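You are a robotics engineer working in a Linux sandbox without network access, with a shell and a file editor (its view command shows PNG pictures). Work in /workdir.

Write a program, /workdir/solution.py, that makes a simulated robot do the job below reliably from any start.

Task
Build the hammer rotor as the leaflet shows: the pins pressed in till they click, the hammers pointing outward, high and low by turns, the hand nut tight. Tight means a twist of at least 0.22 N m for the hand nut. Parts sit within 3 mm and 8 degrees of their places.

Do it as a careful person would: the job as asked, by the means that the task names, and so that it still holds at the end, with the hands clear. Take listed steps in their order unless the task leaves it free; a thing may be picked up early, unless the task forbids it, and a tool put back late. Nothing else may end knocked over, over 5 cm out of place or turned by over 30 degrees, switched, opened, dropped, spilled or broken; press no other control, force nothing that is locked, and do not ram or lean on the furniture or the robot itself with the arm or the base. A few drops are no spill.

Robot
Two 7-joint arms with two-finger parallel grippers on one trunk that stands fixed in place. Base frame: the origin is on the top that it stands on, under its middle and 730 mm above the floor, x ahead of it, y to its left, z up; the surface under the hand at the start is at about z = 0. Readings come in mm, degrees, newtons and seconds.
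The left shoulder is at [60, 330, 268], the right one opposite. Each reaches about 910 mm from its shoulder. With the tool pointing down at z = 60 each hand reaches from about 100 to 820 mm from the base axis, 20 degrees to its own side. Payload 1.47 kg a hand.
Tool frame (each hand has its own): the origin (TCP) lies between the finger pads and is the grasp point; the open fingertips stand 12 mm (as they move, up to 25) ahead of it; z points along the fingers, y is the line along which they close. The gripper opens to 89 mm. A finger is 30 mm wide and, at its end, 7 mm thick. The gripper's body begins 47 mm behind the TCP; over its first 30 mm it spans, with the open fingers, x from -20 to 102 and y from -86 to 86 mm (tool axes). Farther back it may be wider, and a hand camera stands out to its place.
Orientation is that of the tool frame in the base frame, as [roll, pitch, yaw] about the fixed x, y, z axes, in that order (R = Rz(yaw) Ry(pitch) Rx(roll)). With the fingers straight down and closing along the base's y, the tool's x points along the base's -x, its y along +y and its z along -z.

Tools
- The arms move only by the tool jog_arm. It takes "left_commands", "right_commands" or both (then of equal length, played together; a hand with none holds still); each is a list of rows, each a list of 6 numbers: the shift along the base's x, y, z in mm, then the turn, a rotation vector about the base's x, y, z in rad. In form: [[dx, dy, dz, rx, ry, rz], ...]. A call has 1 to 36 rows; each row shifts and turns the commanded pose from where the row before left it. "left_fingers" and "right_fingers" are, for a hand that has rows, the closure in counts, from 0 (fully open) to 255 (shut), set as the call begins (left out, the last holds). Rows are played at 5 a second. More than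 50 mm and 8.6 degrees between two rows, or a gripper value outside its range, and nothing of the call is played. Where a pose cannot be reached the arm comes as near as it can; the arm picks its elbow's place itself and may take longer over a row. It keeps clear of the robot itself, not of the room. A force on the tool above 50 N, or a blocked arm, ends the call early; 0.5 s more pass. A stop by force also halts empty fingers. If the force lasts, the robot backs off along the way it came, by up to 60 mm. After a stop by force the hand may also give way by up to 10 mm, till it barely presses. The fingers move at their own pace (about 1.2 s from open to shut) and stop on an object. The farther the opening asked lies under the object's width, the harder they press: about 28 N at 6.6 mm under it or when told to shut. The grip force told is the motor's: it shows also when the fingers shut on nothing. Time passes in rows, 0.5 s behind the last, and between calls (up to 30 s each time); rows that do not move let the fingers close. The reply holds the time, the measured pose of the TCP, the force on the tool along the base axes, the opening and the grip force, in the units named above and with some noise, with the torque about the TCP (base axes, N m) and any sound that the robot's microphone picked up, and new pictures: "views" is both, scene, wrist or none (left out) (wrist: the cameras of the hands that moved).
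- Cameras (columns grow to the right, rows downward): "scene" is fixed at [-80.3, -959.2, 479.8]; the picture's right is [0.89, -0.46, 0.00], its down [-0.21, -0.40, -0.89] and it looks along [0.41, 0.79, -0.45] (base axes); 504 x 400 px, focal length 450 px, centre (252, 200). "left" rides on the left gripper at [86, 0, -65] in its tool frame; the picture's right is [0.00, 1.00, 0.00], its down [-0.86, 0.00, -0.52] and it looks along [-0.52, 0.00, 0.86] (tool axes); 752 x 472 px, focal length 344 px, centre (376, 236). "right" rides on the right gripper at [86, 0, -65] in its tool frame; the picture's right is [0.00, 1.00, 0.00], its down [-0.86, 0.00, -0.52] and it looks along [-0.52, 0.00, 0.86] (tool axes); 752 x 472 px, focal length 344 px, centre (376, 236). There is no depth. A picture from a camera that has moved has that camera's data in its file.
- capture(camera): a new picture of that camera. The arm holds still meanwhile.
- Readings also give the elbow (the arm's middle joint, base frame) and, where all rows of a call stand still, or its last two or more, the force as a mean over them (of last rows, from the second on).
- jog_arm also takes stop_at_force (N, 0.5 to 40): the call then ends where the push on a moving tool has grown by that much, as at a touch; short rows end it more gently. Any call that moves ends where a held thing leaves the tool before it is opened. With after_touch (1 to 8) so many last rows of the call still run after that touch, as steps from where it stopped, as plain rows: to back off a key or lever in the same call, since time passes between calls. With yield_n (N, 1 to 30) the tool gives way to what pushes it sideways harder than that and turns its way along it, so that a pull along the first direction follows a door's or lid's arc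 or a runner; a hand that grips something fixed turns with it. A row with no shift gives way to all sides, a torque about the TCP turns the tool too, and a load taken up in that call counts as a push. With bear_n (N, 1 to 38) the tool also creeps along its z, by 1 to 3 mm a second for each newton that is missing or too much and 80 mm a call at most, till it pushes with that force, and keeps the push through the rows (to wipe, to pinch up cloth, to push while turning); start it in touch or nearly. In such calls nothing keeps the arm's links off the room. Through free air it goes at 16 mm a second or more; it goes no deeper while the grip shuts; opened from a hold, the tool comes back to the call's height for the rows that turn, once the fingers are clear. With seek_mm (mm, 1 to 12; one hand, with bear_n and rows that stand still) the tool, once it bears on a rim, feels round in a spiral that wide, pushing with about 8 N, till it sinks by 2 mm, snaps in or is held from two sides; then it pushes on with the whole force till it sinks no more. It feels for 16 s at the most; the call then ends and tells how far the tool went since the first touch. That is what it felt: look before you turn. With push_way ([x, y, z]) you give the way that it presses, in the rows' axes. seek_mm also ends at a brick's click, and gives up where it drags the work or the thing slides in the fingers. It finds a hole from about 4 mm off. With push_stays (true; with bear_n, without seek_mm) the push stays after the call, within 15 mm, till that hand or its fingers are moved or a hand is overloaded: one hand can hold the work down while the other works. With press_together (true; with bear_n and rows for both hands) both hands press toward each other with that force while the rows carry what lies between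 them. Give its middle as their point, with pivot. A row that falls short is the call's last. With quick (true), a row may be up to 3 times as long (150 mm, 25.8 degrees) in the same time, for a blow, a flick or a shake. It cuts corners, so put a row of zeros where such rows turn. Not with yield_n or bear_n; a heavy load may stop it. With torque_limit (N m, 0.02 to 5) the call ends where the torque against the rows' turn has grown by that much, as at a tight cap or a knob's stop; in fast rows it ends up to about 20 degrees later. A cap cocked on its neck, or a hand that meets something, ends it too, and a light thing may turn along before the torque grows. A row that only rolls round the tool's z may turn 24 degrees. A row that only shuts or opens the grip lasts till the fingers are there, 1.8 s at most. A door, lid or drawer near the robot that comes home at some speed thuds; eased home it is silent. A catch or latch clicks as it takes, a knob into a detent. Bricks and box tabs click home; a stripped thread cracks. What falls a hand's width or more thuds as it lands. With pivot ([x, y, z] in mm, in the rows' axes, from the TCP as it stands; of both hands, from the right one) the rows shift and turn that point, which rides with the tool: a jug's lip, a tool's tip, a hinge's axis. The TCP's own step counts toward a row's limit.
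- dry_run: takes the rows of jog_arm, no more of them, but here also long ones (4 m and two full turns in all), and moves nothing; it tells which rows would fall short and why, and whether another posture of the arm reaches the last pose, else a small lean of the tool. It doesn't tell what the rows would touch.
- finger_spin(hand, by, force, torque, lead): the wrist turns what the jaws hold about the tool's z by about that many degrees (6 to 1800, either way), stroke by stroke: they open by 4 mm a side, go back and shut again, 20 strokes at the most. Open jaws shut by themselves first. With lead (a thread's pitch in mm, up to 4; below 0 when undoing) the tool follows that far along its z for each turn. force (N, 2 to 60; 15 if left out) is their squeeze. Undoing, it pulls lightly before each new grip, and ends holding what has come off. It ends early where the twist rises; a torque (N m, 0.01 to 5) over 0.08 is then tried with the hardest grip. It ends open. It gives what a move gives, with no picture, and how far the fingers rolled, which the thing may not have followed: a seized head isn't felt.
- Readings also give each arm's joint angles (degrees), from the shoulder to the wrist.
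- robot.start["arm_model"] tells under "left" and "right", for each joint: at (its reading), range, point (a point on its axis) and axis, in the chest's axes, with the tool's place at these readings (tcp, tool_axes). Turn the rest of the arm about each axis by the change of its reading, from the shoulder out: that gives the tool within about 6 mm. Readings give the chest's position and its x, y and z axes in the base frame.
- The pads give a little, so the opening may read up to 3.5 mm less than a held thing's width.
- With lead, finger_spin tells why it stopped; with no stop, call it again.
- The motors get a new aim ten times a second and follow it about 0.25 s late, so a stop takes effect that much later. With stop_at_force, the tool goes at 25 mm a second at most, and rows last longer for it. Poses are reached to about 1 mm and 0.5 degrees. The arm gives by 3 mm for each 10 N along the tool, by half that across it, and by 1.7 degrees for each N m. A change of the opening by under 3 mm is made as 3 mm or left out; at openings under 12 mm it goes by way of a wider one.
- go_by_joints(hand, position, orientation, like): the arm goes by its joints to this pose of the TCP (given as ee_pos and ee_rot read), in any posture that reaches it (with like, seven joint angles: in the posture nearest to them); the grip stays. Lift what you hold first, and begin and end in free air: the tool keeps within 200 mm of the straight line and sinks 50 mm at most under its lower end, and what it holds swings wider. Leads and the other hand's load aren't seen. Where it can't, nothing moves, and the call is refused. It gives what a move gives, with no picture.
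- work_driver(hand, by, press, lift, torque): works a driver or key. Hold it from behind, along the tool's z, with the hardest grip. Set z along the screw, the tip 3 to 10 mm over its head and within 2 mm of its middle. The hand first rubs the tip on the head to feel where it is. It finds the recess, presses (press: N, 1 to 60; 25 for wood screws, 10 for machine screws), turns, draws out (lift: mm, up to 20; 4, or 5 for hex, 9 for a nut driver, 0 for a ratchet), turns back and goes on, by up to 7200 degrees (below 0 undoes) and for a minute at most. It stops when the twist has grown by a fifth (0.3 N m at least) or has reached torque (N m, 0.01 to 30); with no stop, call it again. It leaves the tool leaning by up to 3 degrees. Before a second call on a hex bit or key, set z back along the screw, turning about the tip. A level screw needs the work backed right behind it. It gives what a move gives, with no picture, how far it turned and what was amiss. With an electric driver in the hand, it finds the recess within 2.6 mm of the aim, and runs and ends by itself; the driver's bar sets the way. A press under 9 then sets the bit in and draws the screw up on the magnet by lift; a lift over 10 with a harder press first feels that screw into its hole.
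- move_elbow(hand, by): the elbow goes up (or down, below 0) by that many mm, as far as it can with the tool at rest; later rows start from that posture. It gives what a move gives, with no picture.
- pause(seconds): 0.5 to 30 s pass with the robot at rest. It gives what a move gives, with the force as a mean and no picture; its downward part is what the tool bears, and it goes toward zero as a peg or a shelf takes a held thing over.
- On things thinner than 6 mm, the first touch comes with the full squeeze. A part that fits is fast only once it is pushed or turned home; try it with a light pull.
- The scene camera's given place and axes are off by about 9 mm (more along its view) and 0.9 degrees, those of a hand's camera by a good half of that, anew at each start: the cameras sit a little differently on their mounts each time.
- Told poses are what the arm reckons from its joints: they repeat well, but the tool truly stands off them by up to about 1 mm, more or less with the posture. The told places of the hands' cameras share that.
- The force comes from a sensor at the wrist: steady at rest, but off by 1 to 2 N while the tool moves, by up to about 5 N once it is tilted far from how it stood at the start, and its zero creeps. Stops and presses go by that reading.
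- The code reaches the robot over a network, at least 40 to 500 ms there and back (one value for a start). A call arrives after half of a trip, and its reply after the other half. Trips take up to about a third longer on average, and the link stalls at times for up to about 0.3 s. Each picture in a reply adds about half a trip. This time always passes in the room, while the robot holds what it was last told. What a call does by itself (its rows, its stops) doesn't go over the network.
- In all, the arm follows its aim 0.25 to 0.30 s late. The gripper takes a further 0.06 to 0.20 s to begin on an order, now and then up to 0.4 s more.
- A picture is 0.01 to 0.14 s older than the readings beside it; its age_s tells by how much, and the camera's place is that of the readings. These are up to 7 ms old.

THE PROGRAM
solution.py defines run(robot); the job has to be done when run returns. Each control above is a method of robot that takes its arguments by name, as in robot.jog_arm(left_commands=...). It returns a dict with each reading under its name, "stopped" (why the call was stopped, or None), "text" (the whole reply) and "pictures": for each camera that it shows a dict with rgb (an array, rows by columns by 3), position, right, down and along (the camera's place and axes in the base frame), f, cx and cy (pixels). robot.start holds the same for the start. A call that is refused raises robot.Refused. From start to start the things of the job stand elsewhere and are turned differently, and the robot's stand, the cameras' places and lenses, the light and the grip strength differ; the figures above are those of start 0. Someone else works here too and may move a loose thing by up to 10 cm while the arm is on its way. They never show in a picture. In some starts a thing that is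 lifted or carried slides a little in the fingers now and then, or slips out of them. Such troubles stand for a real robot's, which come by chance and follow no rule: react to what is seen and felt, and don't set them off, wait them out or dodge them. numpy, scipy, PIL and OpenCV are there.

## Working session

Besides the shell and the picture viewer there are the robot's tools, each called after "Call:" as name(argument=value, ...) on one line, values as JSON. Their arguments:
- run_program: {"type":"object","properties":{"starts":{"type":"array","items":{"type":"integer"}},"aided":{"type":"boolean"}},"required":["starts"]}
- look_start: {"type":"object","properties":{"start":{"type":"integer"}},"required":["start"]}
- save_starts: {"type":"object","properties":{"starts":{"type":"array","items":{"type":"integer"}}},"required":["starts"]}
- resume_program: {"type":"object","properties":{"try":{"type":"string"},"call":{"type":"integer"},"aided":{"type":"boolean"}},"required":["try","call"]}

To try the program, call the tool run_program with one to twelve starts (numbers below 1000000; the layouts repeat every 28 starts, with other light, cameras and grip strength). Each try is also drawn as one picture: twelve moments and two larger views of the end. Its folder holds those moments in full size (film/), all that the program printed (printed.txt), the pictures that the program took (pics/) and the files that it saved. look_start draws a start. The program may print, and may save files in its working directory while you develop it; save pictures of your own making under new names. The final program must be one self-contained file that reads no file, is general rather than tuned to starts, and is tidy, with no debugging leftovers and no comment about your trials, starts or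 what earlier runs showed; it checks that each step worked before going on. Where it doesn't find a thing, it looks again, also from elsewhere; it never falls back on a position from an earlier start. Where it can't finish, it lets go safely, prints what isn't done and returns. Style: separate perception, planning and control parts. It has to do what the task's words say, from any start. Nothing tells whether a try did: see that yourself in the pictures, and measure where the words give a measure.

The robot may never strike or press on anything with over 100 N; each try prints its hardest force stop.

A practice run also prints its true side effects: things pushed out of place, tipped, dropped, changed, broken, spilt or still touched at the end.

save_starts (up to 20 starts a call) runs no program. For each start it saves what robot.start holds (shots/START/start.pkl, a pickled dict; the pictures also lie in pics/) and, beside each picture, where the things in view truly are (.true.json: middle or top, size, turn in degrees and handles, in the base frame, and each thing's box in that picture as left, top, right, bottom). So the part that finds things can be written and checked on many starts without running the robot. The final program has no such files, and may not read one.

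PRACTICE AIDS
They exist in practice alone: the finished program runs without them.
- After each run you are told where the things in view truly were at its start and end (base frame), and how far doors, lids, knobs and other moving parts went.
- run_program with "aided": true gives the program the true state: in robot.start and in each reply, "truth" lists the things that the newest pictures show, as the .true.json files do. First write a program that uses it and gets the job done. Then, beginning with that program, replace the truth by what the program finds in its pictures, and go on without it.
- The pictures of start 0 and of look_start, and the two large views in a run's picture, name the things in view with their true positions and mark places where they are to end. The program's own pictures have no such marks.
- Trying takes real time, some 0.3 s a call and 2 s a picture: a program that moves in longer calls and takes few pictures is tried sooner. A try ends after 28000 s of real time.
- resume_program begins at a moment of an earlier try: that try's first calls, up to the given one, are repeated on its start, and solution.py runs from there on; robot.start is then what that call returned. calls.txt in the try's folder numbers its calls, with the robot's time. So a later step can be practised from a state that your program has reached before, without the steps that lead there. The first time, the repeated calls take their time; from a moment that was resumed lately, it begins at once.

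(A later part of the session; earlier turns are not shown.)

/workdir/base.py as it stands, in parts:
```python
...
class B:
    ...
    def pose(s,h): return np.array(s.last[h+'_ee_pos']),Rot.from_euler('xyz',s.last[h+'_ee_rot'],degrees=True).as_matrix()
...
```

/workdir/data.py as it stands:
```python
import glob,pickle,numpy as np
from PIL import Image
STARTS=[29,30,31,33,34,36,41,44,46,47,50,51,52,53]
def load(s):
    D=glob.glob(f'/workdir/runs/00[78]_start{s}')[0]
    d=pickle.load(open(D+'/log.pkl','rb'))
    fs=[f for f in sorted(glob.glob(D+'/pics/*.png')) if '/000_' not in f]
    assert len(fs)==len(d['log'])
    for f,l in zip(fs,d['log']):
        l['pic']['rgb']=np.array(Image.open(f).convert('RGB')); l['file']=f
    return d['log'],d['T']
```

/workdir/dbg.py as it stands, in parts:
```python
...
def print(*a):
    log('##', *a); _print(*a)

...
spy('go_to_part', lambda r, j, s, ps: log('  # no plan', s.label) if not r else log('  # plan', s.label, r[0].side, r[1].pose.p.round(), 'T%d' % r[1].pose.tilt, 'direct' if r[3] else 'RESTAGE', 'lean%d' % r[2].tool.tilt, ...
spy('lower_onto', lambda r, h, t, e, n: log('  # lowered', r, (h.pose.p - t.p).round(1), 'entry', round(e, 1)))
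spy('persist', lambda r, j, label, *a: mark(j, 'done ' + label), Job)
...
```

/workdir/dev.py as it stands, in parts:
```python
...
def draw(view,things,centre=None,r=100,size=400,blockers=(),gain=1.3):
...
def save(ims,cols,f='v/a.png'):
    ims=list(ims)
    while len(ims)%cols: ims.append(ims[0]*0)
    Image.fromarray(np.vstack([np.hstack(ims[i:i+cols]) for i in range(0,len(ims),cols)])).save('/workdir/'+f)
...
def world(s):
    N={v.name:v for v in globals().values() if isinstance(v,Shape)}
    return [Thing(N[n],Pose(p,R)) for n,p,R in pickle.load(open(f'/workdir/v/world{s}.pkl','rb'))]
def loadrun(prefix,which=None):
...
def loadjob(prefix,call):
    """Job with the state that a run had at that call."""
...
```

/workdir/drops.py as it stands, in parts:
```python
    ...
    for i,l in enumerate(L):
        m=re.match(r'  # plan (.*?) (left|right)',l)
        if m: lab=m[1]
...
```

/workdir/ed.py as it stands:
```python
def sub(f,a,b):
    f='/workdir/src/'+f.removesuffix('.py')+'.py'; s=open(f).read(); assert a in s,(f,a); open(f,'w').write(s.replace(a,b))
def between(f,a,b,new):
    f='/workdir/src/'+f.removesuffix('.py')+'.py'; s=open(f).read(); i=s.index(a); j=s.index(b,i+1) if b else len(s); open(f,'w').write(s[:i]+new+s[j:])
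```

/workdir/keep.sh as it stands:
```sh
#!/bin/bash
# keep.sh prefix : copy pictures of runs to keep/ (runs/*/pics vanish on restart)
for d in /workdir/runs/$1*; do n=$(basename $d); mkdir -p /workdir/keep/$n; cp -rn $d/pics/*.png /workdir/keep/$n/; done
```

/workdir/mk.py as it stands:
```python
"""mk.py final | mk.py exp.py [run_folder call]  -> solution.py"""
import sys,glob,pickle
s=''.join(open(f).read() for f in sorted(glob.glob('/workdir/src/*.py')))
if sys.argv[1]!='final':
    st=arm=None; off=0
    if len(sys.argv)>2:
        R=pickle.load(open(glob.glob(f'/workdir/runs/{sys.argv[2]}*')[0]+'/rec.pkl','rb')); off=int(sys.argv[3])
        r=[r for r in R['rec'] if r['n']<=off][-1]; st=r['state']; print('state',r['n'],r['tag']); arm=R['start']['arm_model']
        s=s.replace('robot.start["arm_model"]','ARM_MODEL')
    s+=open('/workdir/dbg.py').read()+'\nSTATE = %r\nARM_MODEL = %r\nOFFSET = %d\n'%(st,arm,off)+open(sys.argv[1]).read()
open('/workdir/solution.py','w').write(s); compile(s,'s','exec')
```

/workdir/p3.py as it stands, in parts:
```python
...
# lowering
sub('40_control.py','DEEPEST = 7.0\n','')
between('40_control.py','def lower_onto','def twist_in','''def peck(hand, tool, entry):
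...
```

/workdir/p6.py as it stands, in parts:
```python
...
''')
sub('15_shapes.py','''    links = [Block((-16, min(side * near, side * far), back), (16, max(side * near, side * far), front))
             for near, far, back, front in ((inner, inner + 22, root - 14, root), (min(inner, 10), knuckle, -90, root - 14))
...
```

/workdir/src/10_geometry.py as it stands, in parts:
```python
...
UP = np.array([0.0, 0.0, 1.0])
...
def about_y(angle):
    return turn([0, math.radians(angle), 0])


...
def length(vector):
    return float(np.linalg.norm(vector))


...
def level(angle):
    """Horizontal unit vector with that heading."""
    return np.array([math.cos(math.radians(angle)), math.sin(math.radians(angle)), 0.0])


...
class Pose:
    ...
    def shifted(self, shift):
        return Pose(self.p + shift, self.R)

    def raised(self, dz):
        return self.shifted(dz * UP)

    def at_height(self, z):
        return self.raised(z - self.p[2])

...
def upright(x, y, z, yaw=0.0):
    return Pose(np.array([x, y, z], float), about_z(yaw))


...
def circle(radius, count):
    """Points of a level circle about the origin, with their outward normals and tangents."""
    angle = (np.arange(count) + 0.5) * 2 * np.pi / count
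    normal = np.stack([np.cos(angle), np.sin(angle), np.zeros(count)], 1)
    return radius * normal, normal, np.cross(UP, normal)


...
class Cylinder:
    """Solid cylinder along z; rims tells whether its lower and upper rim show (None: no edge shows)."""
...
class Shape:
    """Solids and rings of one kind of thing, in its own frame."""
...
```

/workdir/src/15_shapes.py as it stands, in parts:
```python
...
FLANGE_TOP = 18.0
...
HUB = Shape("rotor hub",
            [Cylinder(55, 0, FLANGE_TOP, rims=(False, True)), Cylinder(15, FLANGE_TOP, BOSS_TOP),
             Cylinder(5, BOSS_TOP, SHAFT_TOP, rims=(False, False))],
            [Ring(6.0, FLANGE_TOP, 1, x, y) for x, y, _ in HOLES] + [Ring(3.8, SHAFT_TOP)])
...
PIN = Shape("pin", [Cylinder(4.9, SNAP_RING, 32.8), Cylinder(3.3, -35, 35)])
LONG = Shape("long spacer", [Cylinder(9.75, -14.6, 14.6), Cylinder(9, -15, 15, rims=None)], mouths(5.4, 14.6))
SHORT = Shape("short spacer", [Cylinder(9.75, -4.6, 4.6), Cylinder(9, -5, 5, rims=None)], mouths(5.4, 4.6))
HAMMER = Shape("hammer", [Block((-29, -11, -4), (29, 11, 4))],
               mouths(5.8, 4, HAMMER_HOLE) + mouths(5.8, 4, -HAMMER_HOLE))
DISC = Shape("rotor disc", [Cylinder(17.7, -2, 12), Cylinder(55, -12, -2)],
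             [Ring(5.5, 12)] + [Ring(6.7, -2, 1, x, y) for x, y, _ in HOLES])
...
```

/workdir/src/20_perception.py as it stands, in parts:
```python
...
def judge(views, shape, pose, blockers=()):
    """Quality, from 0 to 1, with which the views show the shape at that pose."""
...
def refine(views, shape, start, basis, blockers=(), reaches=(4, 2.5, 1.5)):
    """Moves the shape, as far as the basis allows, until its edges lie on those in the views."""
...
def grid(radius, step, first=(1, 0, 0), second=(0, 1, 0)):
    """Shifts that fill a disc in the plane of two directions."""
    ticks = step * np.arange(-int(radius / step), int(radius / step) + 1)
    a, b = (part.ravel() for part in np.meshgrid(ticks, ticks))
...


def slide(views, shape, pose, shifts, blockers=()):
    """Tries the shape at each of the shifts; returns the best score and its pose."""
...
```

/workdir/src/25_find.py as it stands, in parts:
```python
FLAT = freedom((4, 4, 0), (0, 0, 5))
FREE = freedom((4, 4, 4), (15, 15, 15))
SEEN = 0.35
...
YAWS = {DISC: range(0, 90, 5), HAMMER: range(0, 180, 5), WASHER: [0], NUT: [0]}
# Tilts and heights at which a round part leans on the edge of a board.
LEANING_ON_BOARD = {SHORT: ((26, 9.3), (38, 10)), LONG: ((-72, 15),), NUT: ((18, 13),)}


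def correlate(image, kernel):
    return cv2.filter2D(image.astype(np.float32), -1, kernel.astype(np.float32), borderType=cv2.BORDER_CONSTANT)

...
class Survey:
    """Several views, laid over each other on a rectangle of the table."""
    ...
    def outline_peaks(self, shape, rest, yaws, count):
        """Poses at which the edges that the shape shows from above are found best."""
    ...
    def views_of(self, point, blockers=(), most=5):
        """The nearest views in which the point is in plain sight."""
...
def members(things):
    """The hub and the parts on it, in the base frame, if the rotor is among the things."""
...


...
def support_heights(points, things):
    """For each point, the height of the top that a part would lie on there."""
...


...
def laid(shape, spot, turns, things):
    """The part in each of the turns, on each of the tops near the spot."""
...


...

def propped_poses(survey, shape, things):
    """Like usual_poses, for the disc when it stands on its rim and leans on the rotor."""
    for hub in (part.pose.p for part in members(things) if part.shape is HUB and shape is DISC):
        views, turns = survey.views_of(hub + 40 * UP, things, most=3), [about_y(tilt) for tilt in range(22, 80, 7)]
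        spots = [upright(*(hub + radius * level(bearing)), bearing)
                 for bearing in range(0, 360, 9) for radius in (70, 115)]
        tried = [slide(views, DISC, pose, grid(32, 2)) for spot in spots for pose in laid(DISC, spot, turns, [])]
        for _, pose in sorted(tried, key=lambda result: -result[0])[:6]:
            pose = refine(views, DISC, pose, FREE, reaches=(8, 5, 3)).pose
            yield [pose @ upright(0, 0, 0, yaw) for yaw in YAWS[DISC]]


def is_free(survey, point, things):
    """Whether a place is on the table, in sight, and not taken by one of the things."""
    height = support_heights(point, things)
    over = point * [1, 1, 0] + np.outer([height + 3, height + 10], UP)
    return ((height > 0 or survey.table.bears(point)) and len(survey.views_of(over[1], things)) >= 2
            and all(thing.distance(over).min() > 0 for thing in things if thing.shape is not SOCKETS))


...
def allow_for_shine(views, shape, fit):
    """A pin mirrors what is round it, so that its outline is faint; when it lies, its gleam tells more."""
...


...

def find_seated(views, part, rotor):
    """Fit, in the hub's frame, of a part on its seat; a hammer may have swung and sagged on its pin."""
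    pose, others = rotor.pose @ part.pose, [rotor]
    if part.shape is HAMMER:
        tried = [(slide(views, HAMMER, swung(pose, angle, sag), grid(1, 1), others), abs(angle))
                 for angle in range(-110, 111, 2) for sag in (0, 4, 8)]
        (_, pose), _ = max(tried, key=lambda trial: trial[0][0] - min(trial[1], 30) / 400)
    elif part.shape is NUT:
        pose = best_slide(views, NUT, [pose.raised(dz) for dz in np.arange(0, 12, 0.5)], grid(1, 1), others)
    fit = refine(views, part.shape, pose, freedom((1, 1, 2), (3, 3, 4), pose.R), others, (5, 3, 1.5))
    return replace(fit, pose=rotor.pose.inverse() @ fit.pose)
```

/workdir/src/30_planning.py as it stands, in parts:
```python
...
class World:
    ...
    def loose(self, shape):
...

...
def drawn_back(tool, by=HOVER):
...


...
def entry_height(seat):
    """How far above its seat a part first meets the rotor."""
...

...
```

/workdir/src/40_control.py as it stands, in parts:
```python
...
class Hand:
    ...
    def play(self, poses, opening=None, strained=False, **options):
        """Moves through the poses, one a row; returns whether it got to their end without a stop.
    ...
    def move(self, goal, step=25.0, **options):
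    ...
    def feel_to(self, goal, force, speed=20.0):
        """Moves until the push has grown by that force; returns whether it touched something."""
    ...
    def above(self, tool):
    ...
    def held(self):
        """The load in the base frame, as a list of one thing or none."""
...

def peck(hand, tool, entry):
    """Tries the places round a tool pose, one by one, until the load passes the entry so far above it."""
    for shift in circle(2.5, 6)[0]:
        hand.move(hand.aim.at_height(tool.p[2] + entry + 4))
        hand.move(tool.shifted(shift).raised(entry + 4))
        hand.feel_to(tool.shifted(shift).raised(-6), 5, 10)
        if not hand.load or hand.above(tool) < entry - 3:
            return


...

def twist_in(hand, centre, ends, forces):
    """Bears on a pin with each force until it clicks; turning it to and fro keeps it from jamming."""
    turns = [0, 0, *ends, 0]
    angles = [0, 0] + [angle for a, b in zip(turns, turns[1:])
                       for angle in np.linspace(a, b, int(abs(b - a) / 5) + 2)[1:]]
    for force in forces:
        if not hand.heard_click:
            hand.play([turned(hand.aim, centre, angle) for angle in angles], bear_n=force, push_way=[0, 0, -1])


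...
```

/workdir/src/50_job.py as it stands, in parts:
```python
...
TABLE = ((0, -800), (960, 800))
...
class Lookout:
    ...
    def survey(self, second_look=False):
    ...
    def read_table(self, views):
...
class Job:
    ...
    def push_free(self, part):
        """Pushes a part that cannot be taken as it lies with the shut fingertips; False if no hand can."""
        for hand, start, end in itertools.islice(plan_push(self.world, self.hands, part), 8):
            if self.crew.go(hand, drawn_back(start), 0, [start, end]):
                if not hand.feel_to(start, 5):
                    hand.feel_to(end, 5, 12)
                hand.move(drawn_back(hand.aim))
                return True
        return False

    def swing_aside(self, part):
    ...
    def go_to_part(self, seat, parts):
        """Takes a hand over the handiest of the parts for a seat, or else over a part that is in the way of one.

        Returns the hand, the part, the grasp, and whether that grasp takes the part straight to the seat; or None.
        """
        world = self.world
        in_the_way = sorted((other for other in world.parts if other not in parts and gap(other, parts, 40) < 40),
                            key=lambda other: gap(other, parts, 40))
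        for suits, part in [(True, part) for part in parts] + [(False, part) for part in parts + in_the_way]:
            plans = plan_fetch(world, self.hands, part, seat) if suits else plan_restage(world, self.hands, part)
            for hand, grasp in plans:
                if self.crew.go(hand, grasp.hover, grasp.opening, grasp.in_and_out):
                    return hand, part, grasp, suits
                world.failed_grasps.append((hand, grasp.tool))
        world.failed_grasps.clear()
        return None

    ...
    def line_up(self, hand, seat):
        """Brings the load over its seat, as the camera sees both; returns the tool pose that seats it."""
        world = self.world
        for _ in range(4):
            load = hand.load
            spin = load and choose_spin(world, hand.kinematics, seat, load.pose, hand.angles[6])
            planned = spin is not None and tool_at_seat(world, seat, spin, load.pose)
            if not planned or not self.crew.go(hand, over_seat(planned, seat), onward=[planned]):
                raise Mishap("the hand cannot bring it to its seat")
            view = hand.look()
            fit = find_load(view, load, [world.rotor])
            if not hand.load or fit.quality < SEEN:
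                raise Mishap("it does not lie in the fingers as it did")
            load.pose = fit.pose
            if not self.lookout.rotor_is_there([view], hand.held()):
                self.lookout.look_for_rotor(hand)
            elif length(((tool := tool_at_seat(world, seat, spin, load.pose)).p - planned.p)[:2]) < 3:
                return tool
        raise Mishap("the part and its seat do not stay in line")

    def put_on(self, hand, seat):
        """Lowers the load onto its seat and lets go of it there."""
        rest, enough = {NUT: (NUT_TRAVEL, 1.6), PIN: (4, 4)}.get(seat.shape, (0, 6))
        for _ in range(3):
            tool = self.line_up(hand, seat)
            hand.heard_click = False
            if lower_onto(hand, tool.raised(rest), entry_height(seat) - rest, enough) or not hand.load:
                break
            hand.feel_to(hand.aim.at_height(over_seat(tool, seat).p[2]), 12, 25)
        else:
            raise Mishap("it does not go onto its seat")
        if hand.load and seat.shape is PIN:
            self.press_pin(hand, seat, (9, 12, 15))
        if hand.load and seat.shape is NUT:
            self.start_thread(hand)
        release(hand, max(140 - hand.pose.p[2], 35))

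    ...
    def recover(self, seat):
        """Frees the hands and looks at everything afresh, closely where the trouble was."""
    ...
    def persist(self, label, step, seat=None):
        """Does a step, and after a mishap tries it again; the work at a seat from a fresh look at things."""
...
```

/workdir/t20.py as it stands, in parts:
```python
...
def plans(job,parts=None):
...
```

View /workdir/v/a.png

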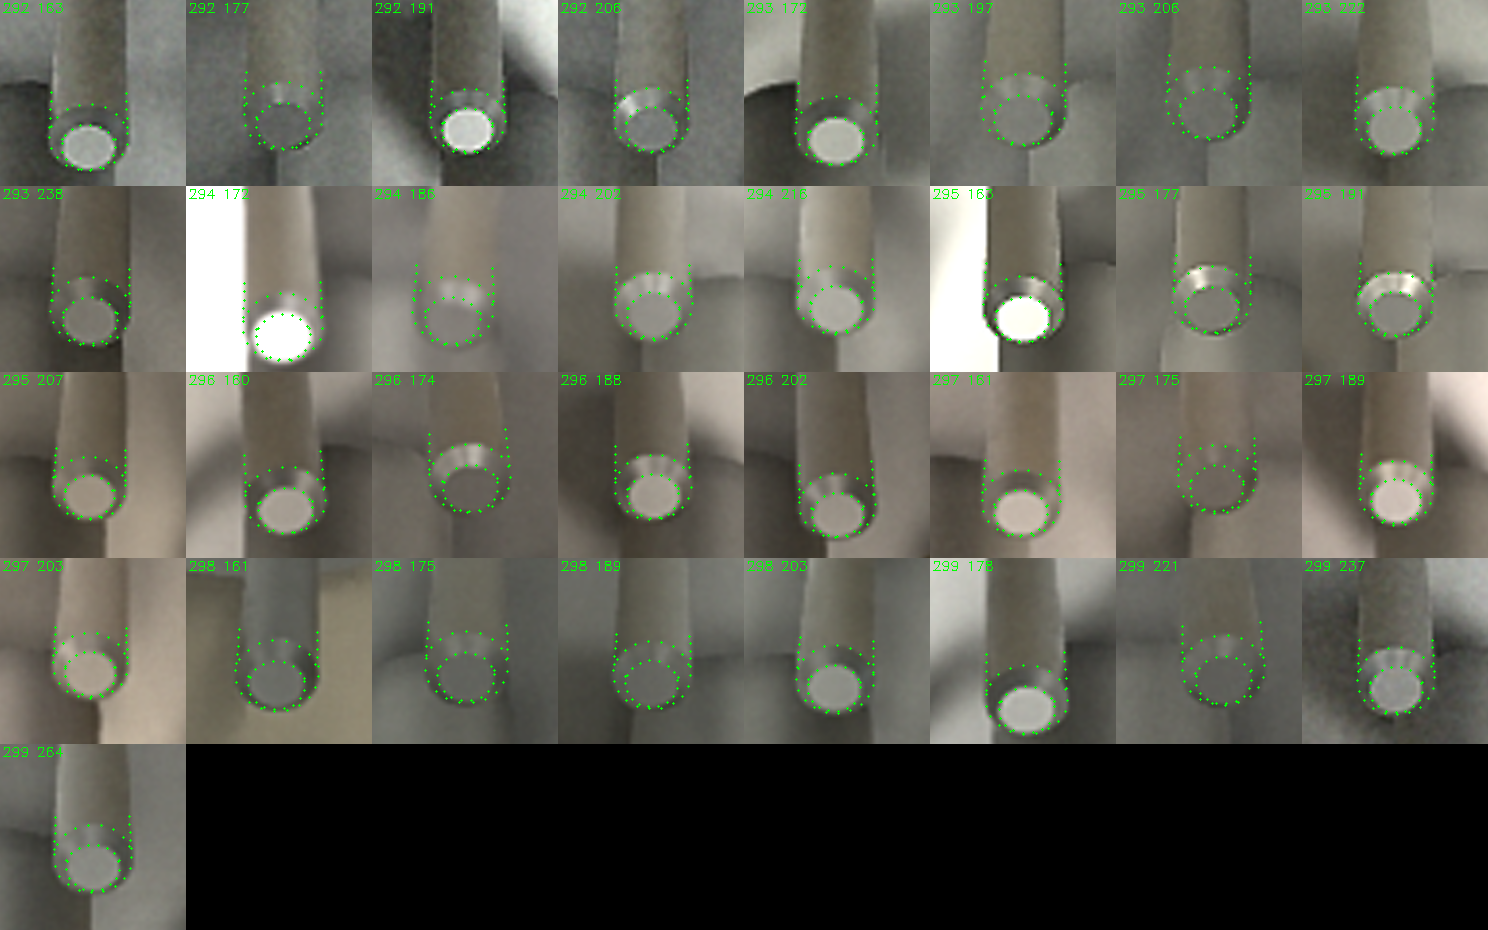

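```bash
cd /workdir; for d in runs/02[4-8]*; do [ -f $d/log.txt ] && ./lg $(basename $d) | grep -B1 -A1 -E "above 50|over 50|force on the tool (reached|rose|was)|N;" | cut -c1-330 | sed "s/^/${d: -3} /"; done | head -20; ls runs/026_start287; grep -h -o "STOP |.*" runs/02[4-8]*/log.txt | sed -E 's/[0-9]+/N/g; s/left|right//' | cut -c1-110 | sort | uniq -c | sort -rn | head -20
```

```text
calls.txt
film.png
log.txt
printed.txt
rec.pkl
solution.py
    980 STOP | stopped in row N ( hand): asked force
     44 STOP | stops so far: N, the hardest at N N stopped in row N ( hand): asked force
     20 STOP | heard: thud stopped in row N ( hand): the held thing left the tool; the commanded pose is now the measu
     19 STOP | stopped in row N ( hand): the torque grew by the amount asked; the commanded pose is now the measured o
     17 STOP | stopped in row N ( hand): the held thing left the tool; the commanded pose is now the measured one
      8 STOP | heard: snap stopped in row N ( hand): asked force
      6 STOP | the  tool went since the first touch: [-N.N, N.N, -N.N] stopped in row N (left hand): it sank and bears
      3 STOP | the  tool went since the first touch: [-N.N, N.N, -N.N] stopped in row N (right hand): it sank and bear
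      3 STOP | the  tool went since the first touch: [-N.N, N.N, -N.N] heard: snap stopped in row N (right hand): it s
      3 STOP | the  tool went since the first touch: [-N.N, -N.N, -N.N] stopped in row N (right hand): it sank and bea
      3 STOP | stops so far: N, the hardest at N N stopped in row N ( hand): the held thing left the tool; the command
      2 STOP | the  tool went since the first touch: [N.N, -N.N, -N.N] stopped in row N (right hand): it sank and bear
      2 STOP | stops so far: N, the hardest at N N stopped in row N ( hand): the force on the tool passed its limit at
      1 STOP | the  tool went since the first touch: [N.N, N.N, -N.N] stopped in row N (left hand): it sank and bears 
      1 STOP | the  tool went since the first touch: [-N.N, -N.N, -N.N] stopped in row N (left hand): it sank and bear
      1 STOP | the  tool went since the first touch: [-N.N, -N.N, -N.N] heard: snap stopped in row N (right hand): it 
      1 STOP | the  tool went since the first touch: [-N.N, -N.N, -N.N] heard: snap stopped in row N (left hand): it s
      1 STOP | stops so far: N, the hardest at N N stopped in row N ( hand): the torque grew by the amount asked; the 
```

```bash
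cd /workdir; for d in 025_start217 026_start287; do ./lg $d | grep -B4 -A1 "passed its limit" | cut -c1-380; done
```

```text
168 t383 {right 1 views: wrist} [430.5 214.9 148.0] [-179.9 -0.1 78.2] F [-0.1 -0.3 -0.4] T [0.05 -0.01 0.01] w 18.9 27.9 ez433  | 
  # load [0. 0. 0.] [0. 0. 0.] q0.67 n65 TRUE-est [-0.4 -0.6  0.5] y114.0 T0
  # track rotor [1.2 0.8 0. ] [0.  0.  0.4] q0.66 n393 TRUE-est [ 0.2 -0.4  0. ] y99.0 T0
169 t386 {right 9 stop_at_force: 6} [431.1 215.6 106.5] [-179.9 -0.1 78.2] F [0.1 -0.2 -0.2] T [0.03 0.02 0.0] w 18.9 28.1 ez423  | 
170 t393 {right 31 stop_at_force: 7} [431.5 216.5 44.3] [-179.9 -0.1 78.2] F [-0.3 -0.7 0.2] T [0.11 -0.04 0.01] w 18.9 27.9 ez400 STOP | stops so far: 1 the hardest at 50 N stopped in row 30 (right hand): the force on the tool passed its limit at 50 N (the readings are from after the stop); the commanded pose is now the measured one
  # lowered True [-0.2  0.2 -0.2] entry 58.0
185 t334 {right 1 views: wrist} [263.8 -82.3 148.5] [-180.0 -0.2 134.8] F [0.7 0.1 0.1] T [-0.01 0.11 -0.01] w 18.7 28.4 ez555  | 
  # load [0. 0. 0.] [0. 0. 0.] q0.68 n66 
  # track rotor [ 0.8 -0.2  0. ] [ 0.   0.  -0.4] q0.71 n386 
186 t337 {right 9 stop_at_force: 6} [264.8 -82.6 107.2] [179.9 0.3 134.8] F [0.5 -0.3 -0.1] T [0.05 0.08 -0.01] w 18.7 27.7 ez561  | 
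187 t343 {right 29 stop_at_force: 7} [265.0 -82.9 43.3] [-180.0 0.3 134.8] F [0.3 0.5 0.0] T [0.03 0.08 -0.01] w 18.7 28.1 ez563 STOP | stops so far: 1 the hardest at 50 N stopped in row 29 (right hand): the force on the tool passed its limit at 50 N (the readings are from after the stop); the commanded pose is now the measured one
  # lowered True [-0.2 -0.9 -1.2] entry 58.0
```

```bash
cd /workdir; cat > /tmp/e.py <<'E'
from ed import *
between('40_control','def peck(','def twist_in(','''def touch_down(hand, tool, force):
    """Lowers the load to a tool pose, or a little beyond, until it touches; the last bit gently."""
    if hand.above(tool) < 4 or not hand.feel_to(tool.raised(3), force, 12):
        hand.feel_to(tool.raised(-6), force, 6)


def peck(hand, tool, entry):
    """Tries the places round a tool pose, one by one, until the load passes the entry so far above it."""
    for shift in circle(2.5, 6)[0]:
        hand.move(hand.aim.at_height(tool.p[2] + entry + 4))
        hand.move(tool.shifted(shift).raised(entry + 4))
        touch_down(hand, tool.shifted(shift), 5)
        if not hand.load or hand.heard_click or hand.above(tool) < entry - 3:
            return


def lower_onto(hand, tool, entry, enough, aside=0.0):
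    """Lowers the load past an entry so far above, and aside of, the tool pose.

    Returns whether it has clicked or rests near enough to that pose.
    """
    def sticks_above(height):
        return hand.load and not hand.heard_click and hand.above(tool) > height

    hand.heard_click = False
    may_pivot = tool.tilt > 30 or hand.load.shape in (SHORT, LONG)
    if hand.feel_to(tool.shifted(aside).raised(entry + 5), 6, 25) and sticks_above(entry + 8):
        return False
    if sticks_above(0):
        touch_down(hand, tool, 5 if may_pivot else 7)
    if may_pivot and sticks_above(max(enough, entry - 4)):
        peck(hand, tool, entry)
    elif sticks_above(min(enough, 2.5)):
        touch_down(hand, tool, 10)
        if sticks_above(max(enough, entry - 4)):
            hand.play([hand.aim] * 2, bear_n=8, seek_mm=4, push_way=[0, 0, -1])
    if sticks_above(enough) and hand.above(tool) < entry - 3:
        touch_down(hand, hand.aim.at_height(tool.p[2]), 9)
    return hand.heard_click or (hand.above(tool) < enough and bool(hand.stopped or hand.above(tool) > -4.5))


''')
sub('15_shapes','LONG = Shape("long spacer"','''PIN_HEAD = Shape("pin head", [Cylinder(4.9, 20, 32.8, rims=(False, True)), Cylinder(3.3, 30, 35, rims=(False, True))])
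LONG = Shape("long spacer"''')
sub('25_find','def find_seated(','''def pin_lean(view, rotor, load):
    """How far the head of the pin under a held spacer or hammer stands aside; the pins have play in their holes."""
    if load.shape in (SHORT, LONG, HAMMER):
        pin = min((part.pose for part in members([rotor]) if part.shape is PIN),
                  key=lambda pose: length(pose.p - load.pose.p))
        _, head = slide([view], PIN_HEAD, pin, grid(3.6, 0.4), [load])
        fit = refine([view], PIN_HEAD, head, FLAT, [load], (1.5,))
        if fit.quality > SEEN and fit.points > 30:
            return fit.pose.p - pin.p
    return np.zeros(3)


def find_seated(''')
sub('50_job','''        """Brings the load over its seat, as the camera sees both; returns the tool pose that seats it."""''',
'''        """Brings the load over its seat by sight; returns the tool pose that seats it, and the lean of its pin."""''')
sub('50_job','''planned.p)[:2]) < 3:
                return tool
''','''planned.p)[:2]) < 3:
                return tool, pin_lean(view, world.rotor, *hand.held())
''')
sub('50_job','''            tool = self.line_up(hand, seat)
            hand.heard_click = False
            if lower_onto(hand, tool.raised(rest), entry_height(seat) - rest, enough) or not hand.load:''','''            tool, lean = self.line_up(hand, seat)
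            if lower_onto(hand, tool.raised(rest), entry_height(seat) - rest, enough, lean) or not hand.load:''')
E
PYTHONPATH=. python3 /tmp/e.py; grep -n "def shifted" -A3 src/10_geometry.py; sed -i "s/spy('lower_onto', lambda r, h, t, e, n: log('  # lowered', r, (h.pose.p - t.p).round(1), 'entry', round(e, 1)))/spy('lower_onto', lambda r, h, t, e, n, a=0: log('  # lowered', r, (h.pose.p - t.p).round(1), 'entry', round(e, 1), 'lean', np.round(a, 1)))/" dbg.py; grep -c "'lean', np" dbg.py; ./lg 026_start288 | sed -n '/mark 1[23][0-9] holding/,$p' | grep -vE "^[0-9]+ t[0-9]+ \{(left|right) [0-9]+( f[0-9]+)?( views: wrist)?\}.*\| $" | cut -c1-420 | head -40
```

```text
76:    def shifted(self, shift):
77-        return Pose(self.p + shift, self.R)
78-
79-    def raised(self, dz):
1
== mark 129 holding pin 3 wall471
  # load [0. 0. 0.] [0. 0. 0.] q0.62 n100 
  # track rotor [ 0.2 -0.4  0. ] [0.  0.  0.4] q0.69 n344 
133 t299 {left 20 stop_at_force: 6} [336.8 -145.1 128.7] [179.7 0.2 -132.8] F [-0.1 -0.1 0.0] T [0.02 0.0 0.0] w 0.0 22.5 ez519 STOP | stopped in row 12 (left hand): the held thing left the tool; the commanded pose is now the measured one
  # lowered False [-1.   0.4 52.2] entry 8.0
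  # track rotor [-0.1  0.2  0. ] [ 0.   0.  -0.4] q0.72 n325 
  # seated pin 180 [-0.2  0.1  0.3] [-0.7 -2.  -0. ] q0.16 n82
  # track rotor [0.3 0.  0. ] [0.  0.  1.1] q0.63 n1366 
  # find_rotor [0.3 0.  0. ] [0.  0.  1.1] q0.63 n1366
  # seated pin 180 [-0.6 -0.3 -1.5] [-1.7 -2.   0. ] q0.09 n231
## pin 3: it is not to be seen on its seat
== mark 145 recover wall522
  # track rotor [-0.2 -0.1  0. ] [0.  0.  0.1] q0.64 n1369 
  # find_rotor [-0.2 -0.1  0. ] [0.  0.  0.1] q0.64 n1369
167 t373 move_elbow {hand: left by: 242.68465740317293} [274.0 589.5 347.1] [179.9 -22.1 0.2] F [-0.1 -0.2 0.0] T [0.03 0.0 0.0] w 0.0 22.8 ez519  | 
  # track rotor [0.1 0.1 0. ] [0.  0.  0.1] q0.63 n1369 
  # find_rotor [0.1 0.1 0. ] [0.  0.  0.1] q0.63 n1369
  # parts hamme 284,-434,19 q0.72; hamme 280,-378,19 q0.70; hamme 289,-489,19 q0.66; hamme 293,-545,19 q0.65; hand  483,-496,16 q0.80; long  500,234,23 q0.82; long  400,146,23 q0.78; long  513,194,23 q0.78; long  518,297,10 T90 q0.67; pin 450,234,43 q0.50; rotor 390,-345,20 q0.65; short 226,125,13 q0.78; short 301,267,13 q0.76; short 206,85,8 T25 q0.65; short 110,20,5 q0.61; washe 402,-523,17 q0.81;
  # fixtures [(board [366.0 150.0 0.0] 0) (sockets [366.0 150.0 0.0] 0) (board [376.0 -455.0 0.0] 5) (rails [376.0 -455.0 0.0] 5) (pedestal [376.0 -455.0 0.0] 5) (leaflet [577.0 -151.0 0.0] 1)]
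218 t467 move_elbow {hand: right by: 188.18374847108612} [204.6 -708.0 367.2] [-180.0 -5.0 19.8] F [0.2 -0.6 -0.2] T [0.1 0.02 -0.01] w 0.0 22.6 ez551  | 
232 t492 go_by_joints {hand: right} [249.2 -600.2 369.9] [-180.0 -0.1 -55.0] F [0.4 -0.8 -0.4] T [0.13 0.05 0.0] w 0.0 22.4 ez551  | 
236 t500 move_elbow {hand: right by: 80.52024694545594} [251.3 -156.0 367.4] [-179.9 -4.9 -10.1] F [0.1 -0.7 -0.4] T [0.1 0.02 0.01] w 0.0 22.7 ez501  | 
258 t537 go_by_joints {hand: left} [249.2 600.8 370.0] [-180.0 0.2 54.8] F [0.1 -0.4 0.5] T [0.05 0.02 -0.01] w 0.0 23.0 ez551  | 
262 t545 move_elbow {hand: left by: 81.54977782435265} [251.1 156.1 368.0] [179.9 -5.1 10.0] F [0.2 -0.5 0.5] T [0.08 0.04 0.0] w 0.0 22.7 ez500  | 
  # track rotor [-0. -0.  0.] [0. 0. 0.] q0.63 n1369 
  # find_rotor [-0. -0.  0.] [0. 0. 0.] q0.63 n1369
  # parts hamme 284,-434,19 q0.73; hamme 280,-378,19 q0.69; hamme 289,-489,19 q0.68; hamme 293,-545,19 q0.68; hand  483,-496,16 q0.85; long  500,234,23 q0.83; long  400,146,23 q0.79; long  513,194,23 q0.78; long  518,297,10 T90 q0.67; pin 450,234,43 q0.47; pin 306,-462,13 T90 q0.33; rotor 390,-344,20 q0.64; short 301,266,13 q0.79; short 226,125,13 q0.78; short 110,20,5 q0.70; short 206,85,8 T24 q0.65; washe 402,-523,
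  # fixtures [(board [365.0 150.0 0.0] 0) (sockets [365.0 150.0 0.0] 0) (board [376.0 -455.0 0.0] 5) (rails [376.0 -455.0 0.0] 5) (pedestal [376.0 -455.0 0.0] 5) (leaflet [577.0 -151.0 0.0] 1)]
  # plan pin 3 left [450. 234.  43.] T0 direct lean0 [ 0.    0.   32.04] cost0.0
  # track pin [-0.6 -0.3  0. ] [-0. -0. -0.] q0.85 n80 
269 t578 {left 18 stop_at_force: 6} [450.7 235.2 74.3] [179.9 0.0 -11.5] F [0.1 -0.3 0.7] T [0.04 0.02 0.0] w 25.8 0.2 ez558  | 
== mark 271 holding pin 3 wall923
  # load [0. 0. 0.] [0. 0. 0.] q0.48 n102 
  # track rotor [0.3 0.  0. ] [ 0.   0.  -0.3] q0.68 n378 
275 t593 {left 20 stop_at_force: 6} [337.7 -147.4 88.3] [-179.9 0.0 -126.9] F [0.1 -0.1 0.2] T [0.01 0.01 -0.01] w 9.5 28.2 ez502  | 
276 t595 {left 8 stop_at_force: 7} [337.8 -147.9 83.8] [-179.9 0.0 -126.9] F [0.0 0.3 0.6] T [0.04 0.09 -0.01] w 9.5 27.6 ez500 STOP | stopped in row 5 (left hand): asked force
277 t597 {left 6 stop_at_force: 10} [338.0 -147.7 83.6] [-179.9 0.1 -126.9] F [0.2 0.6 0.5] T [0.06 0.04 0.01] w 9.5 27.7 ez500 STOP | stopped in row 4 (left hand): asked force
278 t600 {left 2 bear_n: 8 seek_mm: 4 push_way: [0 0 -1]} [336.8 -146.2 76.5] [-179.9 -0.8 -126.9] F [0.2 -0.9 1.4] T [0.0 0.07 -0.01] w 9.5 28.1 ez498 STOP | the left tool went since the first touch: [-0.9 1.7 -7.3] stopped in row 2 (left hand): it sank and bears again or is held from two sides; the commanded pose is now the measured one
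  # lowered True [-0.5  0.7  0.1] entry 8.0
279 t606 {left 22 bear_n: 9 push_way: [0 0 -1]} [337.0 -147.1 72.2] [179.9 -0.7 -127.0] F [-2.2 2.8 10.3] T [0.19 0.18 -0.04] w 9.5 28.0 ez497  | heard: snap
```

```bash
cd /workdir; cat > /tmp/e.py <<'E'
from ed import *
sub('40_control','may_pivot = tool.tilt > 30 or hand.load.shape in (SHORT, LONG)','may_pivot = tool.tilt > 30 or any(load.shape in (SHORT, LONG) for load in hand.held())')
E
PYTHONPATH=. python3 /tmp/e.py; cat > p8.py <<'E'
def main(job):
    job.recover(job.seats[2])
E
python3 mk.py p8.py 026_start288 145
```

```text
state 145 recover
```

Call:
resume_program(try="026_start288", call=145, aided=true)

```text
start 288: the program ran to its end; ended at 547 s after 120 calls; force stops 0; side effects: none; picture: runs/029_start288/film.png
truly, at the start (base frame, mm): rotor hub middle [374.0, -124.0, 53.0], turned -58.0 degrees; short spacer middle [226.0, 125.0, 13.0], turned -92.0 degrees; mill hammer middle [280.0, -379.0, 19.0], turned 4.0 degrees; long spacer middle [500.0, 234.0, 23.0], turned 20.0 degrees; long spacer middle [517.0, 297.0, 10.0], turned -9.0 degrees; mill hammer middle [284.0, -434.0, 19.0], turned 2.0 degrees; short spacer middle [206.0, 85.0, 9.0], turned -80.0 degrees; mill hammer middle [288.0, -490.0, 19.0], turned 3.0 degrees; long spacer middle [400.0, 146.0, 23.0], turned 97.0 degrees; long spacer middle [513.0, 194.0, 23.0], turned -72.0 degrees; mill hammer middle [293.0, -546.0, 19.0], turned 6.0 degrees; short spacer middle [110.0, 20.0, 5.0], turned 132.0 degrees; rotor disc middle [390.0, -345.0, 20.0], turned -68.0 degrees; rotor washer middle [401.0, -524.0, 17.0], turned -86.0 degrees; hammer pin middle [450.0, 234.0, 43.0], turned -90.0 degrees; hammer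 pin middle [450.0, 178.0, 43.0], turned -90.0 degrees
truly, at the end (base frame, mm): rotor hub middle [373.0, -123.0, 53.0], turned -58.0 degrees; short spacer middle [226.0, 125.0, 13.0], turned -92.0 degrees; mill hammer middle [280.0, -379.0, 19.0], turned 4.0 degrees; long spacer middle [500.0, 234.0, 23.0], turned 20.0 degrees; long spacer middle [517.0, 297.0, 10.0], turned -9.0 degrees; mill hammer middle [284.0, -434.0, 19.0], turned 2.0 degrees; short spacer middle [301.0, 266.0, 13.0], turned -143.0 degrees; short spacer middle [206.0, 85.0, 9.0], turned -80.0 degrees; mill hammer middle [288.0, -490.0, 19.0], turned 3.0 degrees; long spacer middle [400.0, 146.0, 23.0], turned 97.0 degrees; long spacer middle [513.0, 194.0, 23.0], turned -72.0 degrees; mill hammer middle [293.0, -546.0, 19.0], turned 6.0 degrees; short spacer middle [110.0, 20.0, 5.0], turned 132.0 degrees; rotor disc middle [390.0, -345.0, 20.0], turned -68.0 degrees; rotor washer middle [401.0, -524.0, 17.0], turned -86.0 degrees; hammer pin middle [450.0, 234.0, 43.0], turned -90.0 degrees
```

```bash
cd /workdir; ./keep.sh 029; cat > t43.py <<'E'
from dev import *
V=list(loadrun('029').values()); print(len(V))
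for v in V[:6]: print([(t['centre'],t.get('tilt'),t.get('yaw')) for t in v.truth if t['name'].endswith('pin')])
save([draw(v,[],v.rotor.pose.p+30*UP,110,400) for v in V[:6]],3)
E
python3 t43.py;  ./lg 029 | grep "# parts" | grep -o "pin [^;]*;"
```

```text
36
[([450.0, 234.0, 43.0], 0, -90.0)]
[([450.0, 234.0, 43.0], 0, -90.0)]
[([450.0, 234.0, 43.0], 0, -90.0), ([341.0, -132.0, 23.0], 90, 16.0), ([350.0, -89.0, 41.0], 1, 10.0)]
[([450.0, 234.0, 43.0], 0, -90.0), ([341.0, -132.0, 23.0], 90, 16.0)]
[([450.0, 234.0, 43.0], 0, -90.0)]
[([450.0, 234.0, 43.0], 0, -90.0), ([341.0, -132.0, 23.0], 90, 16.0), ([350.0, -89.0, 41.0], 1, 10.0)]
pin 450,234,43 q0.52;
pin 450,234,43 q0.49;
pin 306,-462,13 T90 q0.31;
```

View /workdir/v/a.png

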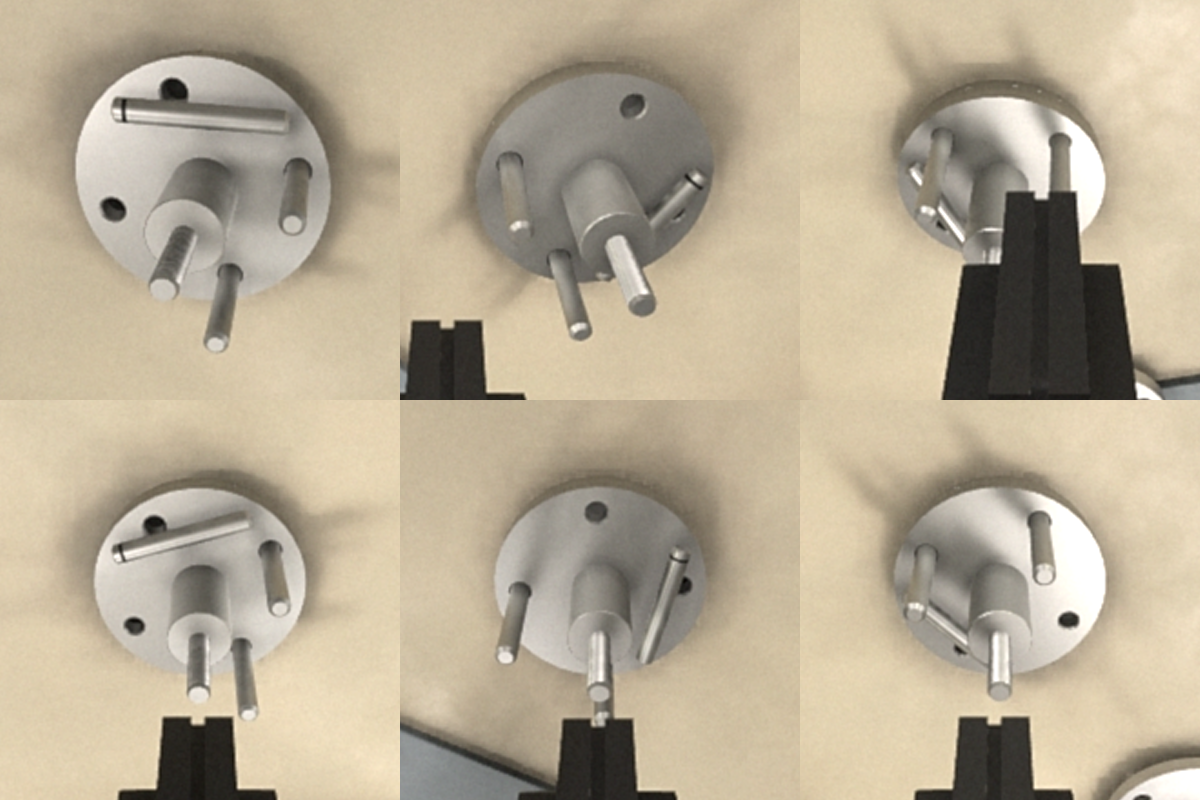

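```bash
cd /workdir; cat t34.py | head -30; cat > t44.py <<'E'
from dev import *
V=list(loadrun('029').values())
for views in (V[:21],V):
    v=V[-1]; S=Survey(views,*TABLE); things=v.fixtures+[v.rotor]+[p for p in v.parts if p.pose.tilt<80 or p.shape is not PIN]
    for z in (0,8,18):
        t0=time.time()
        P=S.outline_peaks(PIN,Pose((z+4.9)*UP,about_y(90)),range(0,180,5),300)
        F=[(i,p) for i,p in enumerate(P) if is_free(S,p.p,things) and support_heights(p.p,things)==z]
        print(z,len(P),len(F),[(i,p.p.round().tolist()) for i,p in F[:8]],round(time.time()-t0,1))
E
python3 t44.py
```

```text
from t20 import *
src=open('dbg.py').read(); exec(src[src.index('def dump'):src.index('class _Bare')])
import dev,os
def jobat(run,d,count=19,fresh=False):
    job=loadjob(run,d); f=f'v/job_{run}_{d}.pkl'
    for h in job.hands: h.load=None
    if os.path.exists(f) and not fresh:
        st,bare,low=pickle.load(open(f,'rb')); dev.restore(job,st); job.world.table=TableTop(bare,low); return job
    R=pickle.load(open(glob.glob(f'runs/{run}*')[0]+'/rec.pkl','rb'))['rec']
    V=list(loadrun(run,[r['n'] for r in R if r['tag']=='view' and r['n']>d][:count]).values())
    t=time.time(); job.lookout.read_table(V); print('t %.0f'%(time.time()-t))
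    T={(t['name'],tuple(t['centre'])):t for v in V for t in v.truth or []}
    for p in job.world.parts:
        c=[t for t in T.values() if t['name'].endswith(p.shape.name)]
        if c:
            t=min(c,key=lambda t:length(np.array(t['centre'])-p.pose.p)); e=np.array(t['centre'])-p.pose.p
            if length(e)>3 or p.pose.tilt>5: print(p.shape.name,p.pose.p,'T%d'%p.pose.tilt,e,t.get('tilt'))
    print('missing',{s.name:job.world.missing(s) for s in PART_COUNTS if job.world.missing(s)})
    pickle.dump((dump(job),job.world.table.bare,job.world.table.low),open(f,'wb')); job.V=V; return job
if __name__=='__main__':
    for a in sys.argv[1:]:
        run,d=a.split(':'); job=jobat(run,int(d),fresh=True); print(run,plans(job,[p for p in job.world.parts if p.pose.tilt>5 or length(p.pose.p-job.world.rotor.pose.p)<150]))
0 300 174 [(0, [436.0, 26.0, 5.0]), (1, [459.0, 26.0, 5.0]), (2, [415.0, 26.0, 5.0]), (3, [394.0, 26.0, 5.0]), (4, [371.0, 26.0, 5.0]), (5, [290.0, 26.0, 5.0]), (6, [255.0, 26.0, 5.0]), (7, [315.0, 26.0, 5.0])] 3.2
8 300 25 [(66, [286.0, -581.0, 13.0]), (104, [319.0, -464.0, 13.0]), (112, [316.0, -442.0, 13.0]), (117, [322.0, -511.0, 13.0]), (122, [309.0, -391.0, 13.0]), (125, [321.0, -491.0, 13.0]), (132, [336.0, -372.0, 13.0]), (140, [438.0, -380.0, 13.0])] 2.6
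18 300 2 [(98, [340.0, -128.0, 23.0]), (186, [346.0, -148.0, 23.0])] 2.6
0 300 168 [(0, [460.0, 26.0, 5.0]), (1, [436.0, 26.0, 5.0]), (2, [255.0, 26.0, 5.0]), (3, [278.0, 26.0, 5.0]), (4, [415.0, 26.0, 5.0]), (5, [304.0, 26.0, 5.0]), (6, [394.0, 26.0, 5.0]), (7, [326.0, 26.0, 5.0])] 3.6
8 300 20 [(132, [320.0, -458.0, 13.0]), (135, [324.0, -511.0, 13.0]), (145, [321.0, -486.0, 13.0]), (146, [339.0, -375.0, 13.0]), (155, [309.0, -391.0, 13.0]), (163, [366.0, -400.0, 13.0]), (175, [386.0, -406.0, 13.0]), (176, [422.0, -392.0, 13.0])] 2.8
18 300 2 [(75, [340.0, -129.0, 23.0]), (199, [346.0, -149.0, 23.0])] 2.8
```

```bash
cd /workdir; cat > /tmp/e.py <<'E'
from ed import *
between('25_find','def propped_poses(','def is_free(','''def propped_poses(survey, shape, things):
    """Like usual_poses, for a part that leans on the rotor or lies on its flange."""
    for hub in (part.pose.p for part in members(things) if part.shape is HUB and shape in ON_ROTOR):
        views, tried = survey.views_of(hub + 40 * UP, things, most=4), []
        for (radius, floor, across, tilts), bearing in itertools.product(ON_ROTOR[shape], range(0, 360, 8)):
            spot = upright(*(hub + radius * level(bearing)), bearing + across)
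            tried += [slide(views, shape, pose.raised(floor), grid(32, 2))
                      for pose in laid(shape, spot, map(about_y, tilts), [])]
        for _, pose in sorted(tried, key=lambda result: -result[0])[:6]:
            pose = refine(views, shape, pose, FREE, reaches=(8, 5, 3) if shape is DISC else (3,)).pose
            yield [pose @ upright(0, 0, 0, yaw) for yaw in YAWS.get(shape, [0])]


''')
sub('25_find','''NUT: ((18, 13),)}
''','''NUT: ((18, 13),)}
# How a part rests on the rotor: distance from the hub, height of its foot, turn from the radial line, and tilts.
ON_ROTOR = {DISC: ((70, 0, 0, range(22, 80, 7)), (115, 0, 0, range(22, 80, 7))),
            PIN: ((32, FLANGE_TOP, 90, [90]), (60, 0, 180, range(40, 77, 6)))}
''')
sub('50_job','''                hand.move(drawn_back(hand.aim))
                return True
''','''                hand.move(drawn_back(hand.aim))
                self.world.doubts.append(part.pose.p)
                return True
''')
E
PYTHONPATH=. python3 /tmp/e.py; cat > t44.py <<'E'
from t20 import *
V=list(loadrun('029').values())
job=loadjob('026_start288',145)
t=time.time(); job.lookout.read_table(V[:21]); print(time.time()-t)
S=Survey(V[:21],*TABLE)
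for p in job.world.loose(PIN): print(p.pose.p,p.pose.R[:,2],allow_for_shine(S.views_of(p.pose.p),PIN,judge(S.views_of(p.pose.p),PIN,p.pose,[job.world.rotor])).quality)
print(plans(job,job.world.loose(PIN)))
E
python3 t44.py; cat t20.py | head -20
```

```text
26.04998278617859
[449.98 234.21  43.  ] [ 0. -0.  1.] 0.6069006659929111
[ 340.81 -132.3    22.85] [-0.28  0.96  0.  ] 0.6093228
pin [341, -132, 23] T90 Rliel0 4s
from dev import *
import pickle
def plans(job,parts=None):
    w=job.world; out=[]
    for p in parts or w.parts:
        seats=[s for s in job.seats if s.shape is p.shape]; seat=([s for s in seats if s not in w.mounted] or seats)[0]; t=time.time()
        r=next(plan_fetch(w,job.hands,p,seat),None); k='D'
        if r is None: r=next(plan_restage(w,job.hands,p),None); k='R'
        if r and k=='R': k+='' if best_release(p.shape,r[1].inhand,r[1].width)[3] else 'lie'
        if not r or k!='D' or p.pose.tilt>45 or time.time()-t>3: out.append('%s %s T%d %s %.0fs'%(p.shape.name[:5],p.pose.p.round().astype(int).tolist(),p.pose.tilt,r and k+r[0].side[0]+'%d'%r[1].tool.tilt,time.time()-t))
    return '; '.join(out)
if __name__=='__main__':
  for run in sys.argv[1:]:
    R=pickle.load(open(f'runs/{run}/rec.pkl','rb'))['rec']
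    ns=[r['n'] for r in R if r['tag']=='view']; ds=[r['n'] for r in R if r['tag'] in('dropped','recover')]
    d=ds[0] if ds and '25' not in run else 0
    V=list(loadrun(run,[n for n in ns if n>d][:19 if d else 16]).values())
    job=loadjob(run,d or 86); job.world.parts=[]; job.world.fixtures=job.world.body; job.lookout.read_table(V)
    print(run,job.world.rotor.pose.p,len(job.world.parts),plans(job))
```

```bash
cd /workdir; cat > /tmp/e.py <<'E'
from ed import *
sub('50_job','''        for suits, part in [(True, part) for part in parts] + [(False, part) for part in parts + in_the_way]:
''','''        at_rotor = [part for part in parts if length(part.pose.p - world.rotor.pose.p) < 115]
        for suits, part in dict.fromkeys([*itertools.product((True, False), at_rotor),
                                          *itertools.product((True, False), parts),
                                          *itertools.product((False,), in_the_way)]):
''')
sub('50_job','''        Returns the hand, the part, the grasp, and whether that grasp takes the part straight to the seat; or None.
''','''        A part that has fallen at the rotor comes first, before it is walled in.
        Returns the hand, the part, the grasp, and whether that grasp takes the part straight to the seat; or None.
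''')
E
PYTHONPATH=. python3 /tmp/e.py; cat > p8.py <<'E'
def main(job):
    job.recover(job.seats[2])
    for seat in job.seats[2:6]:
        job.persist(seat.label, job.fill, seat)
E
python3 mk.py p8.py 026_start288 145
```

```text
state 145 recover
```

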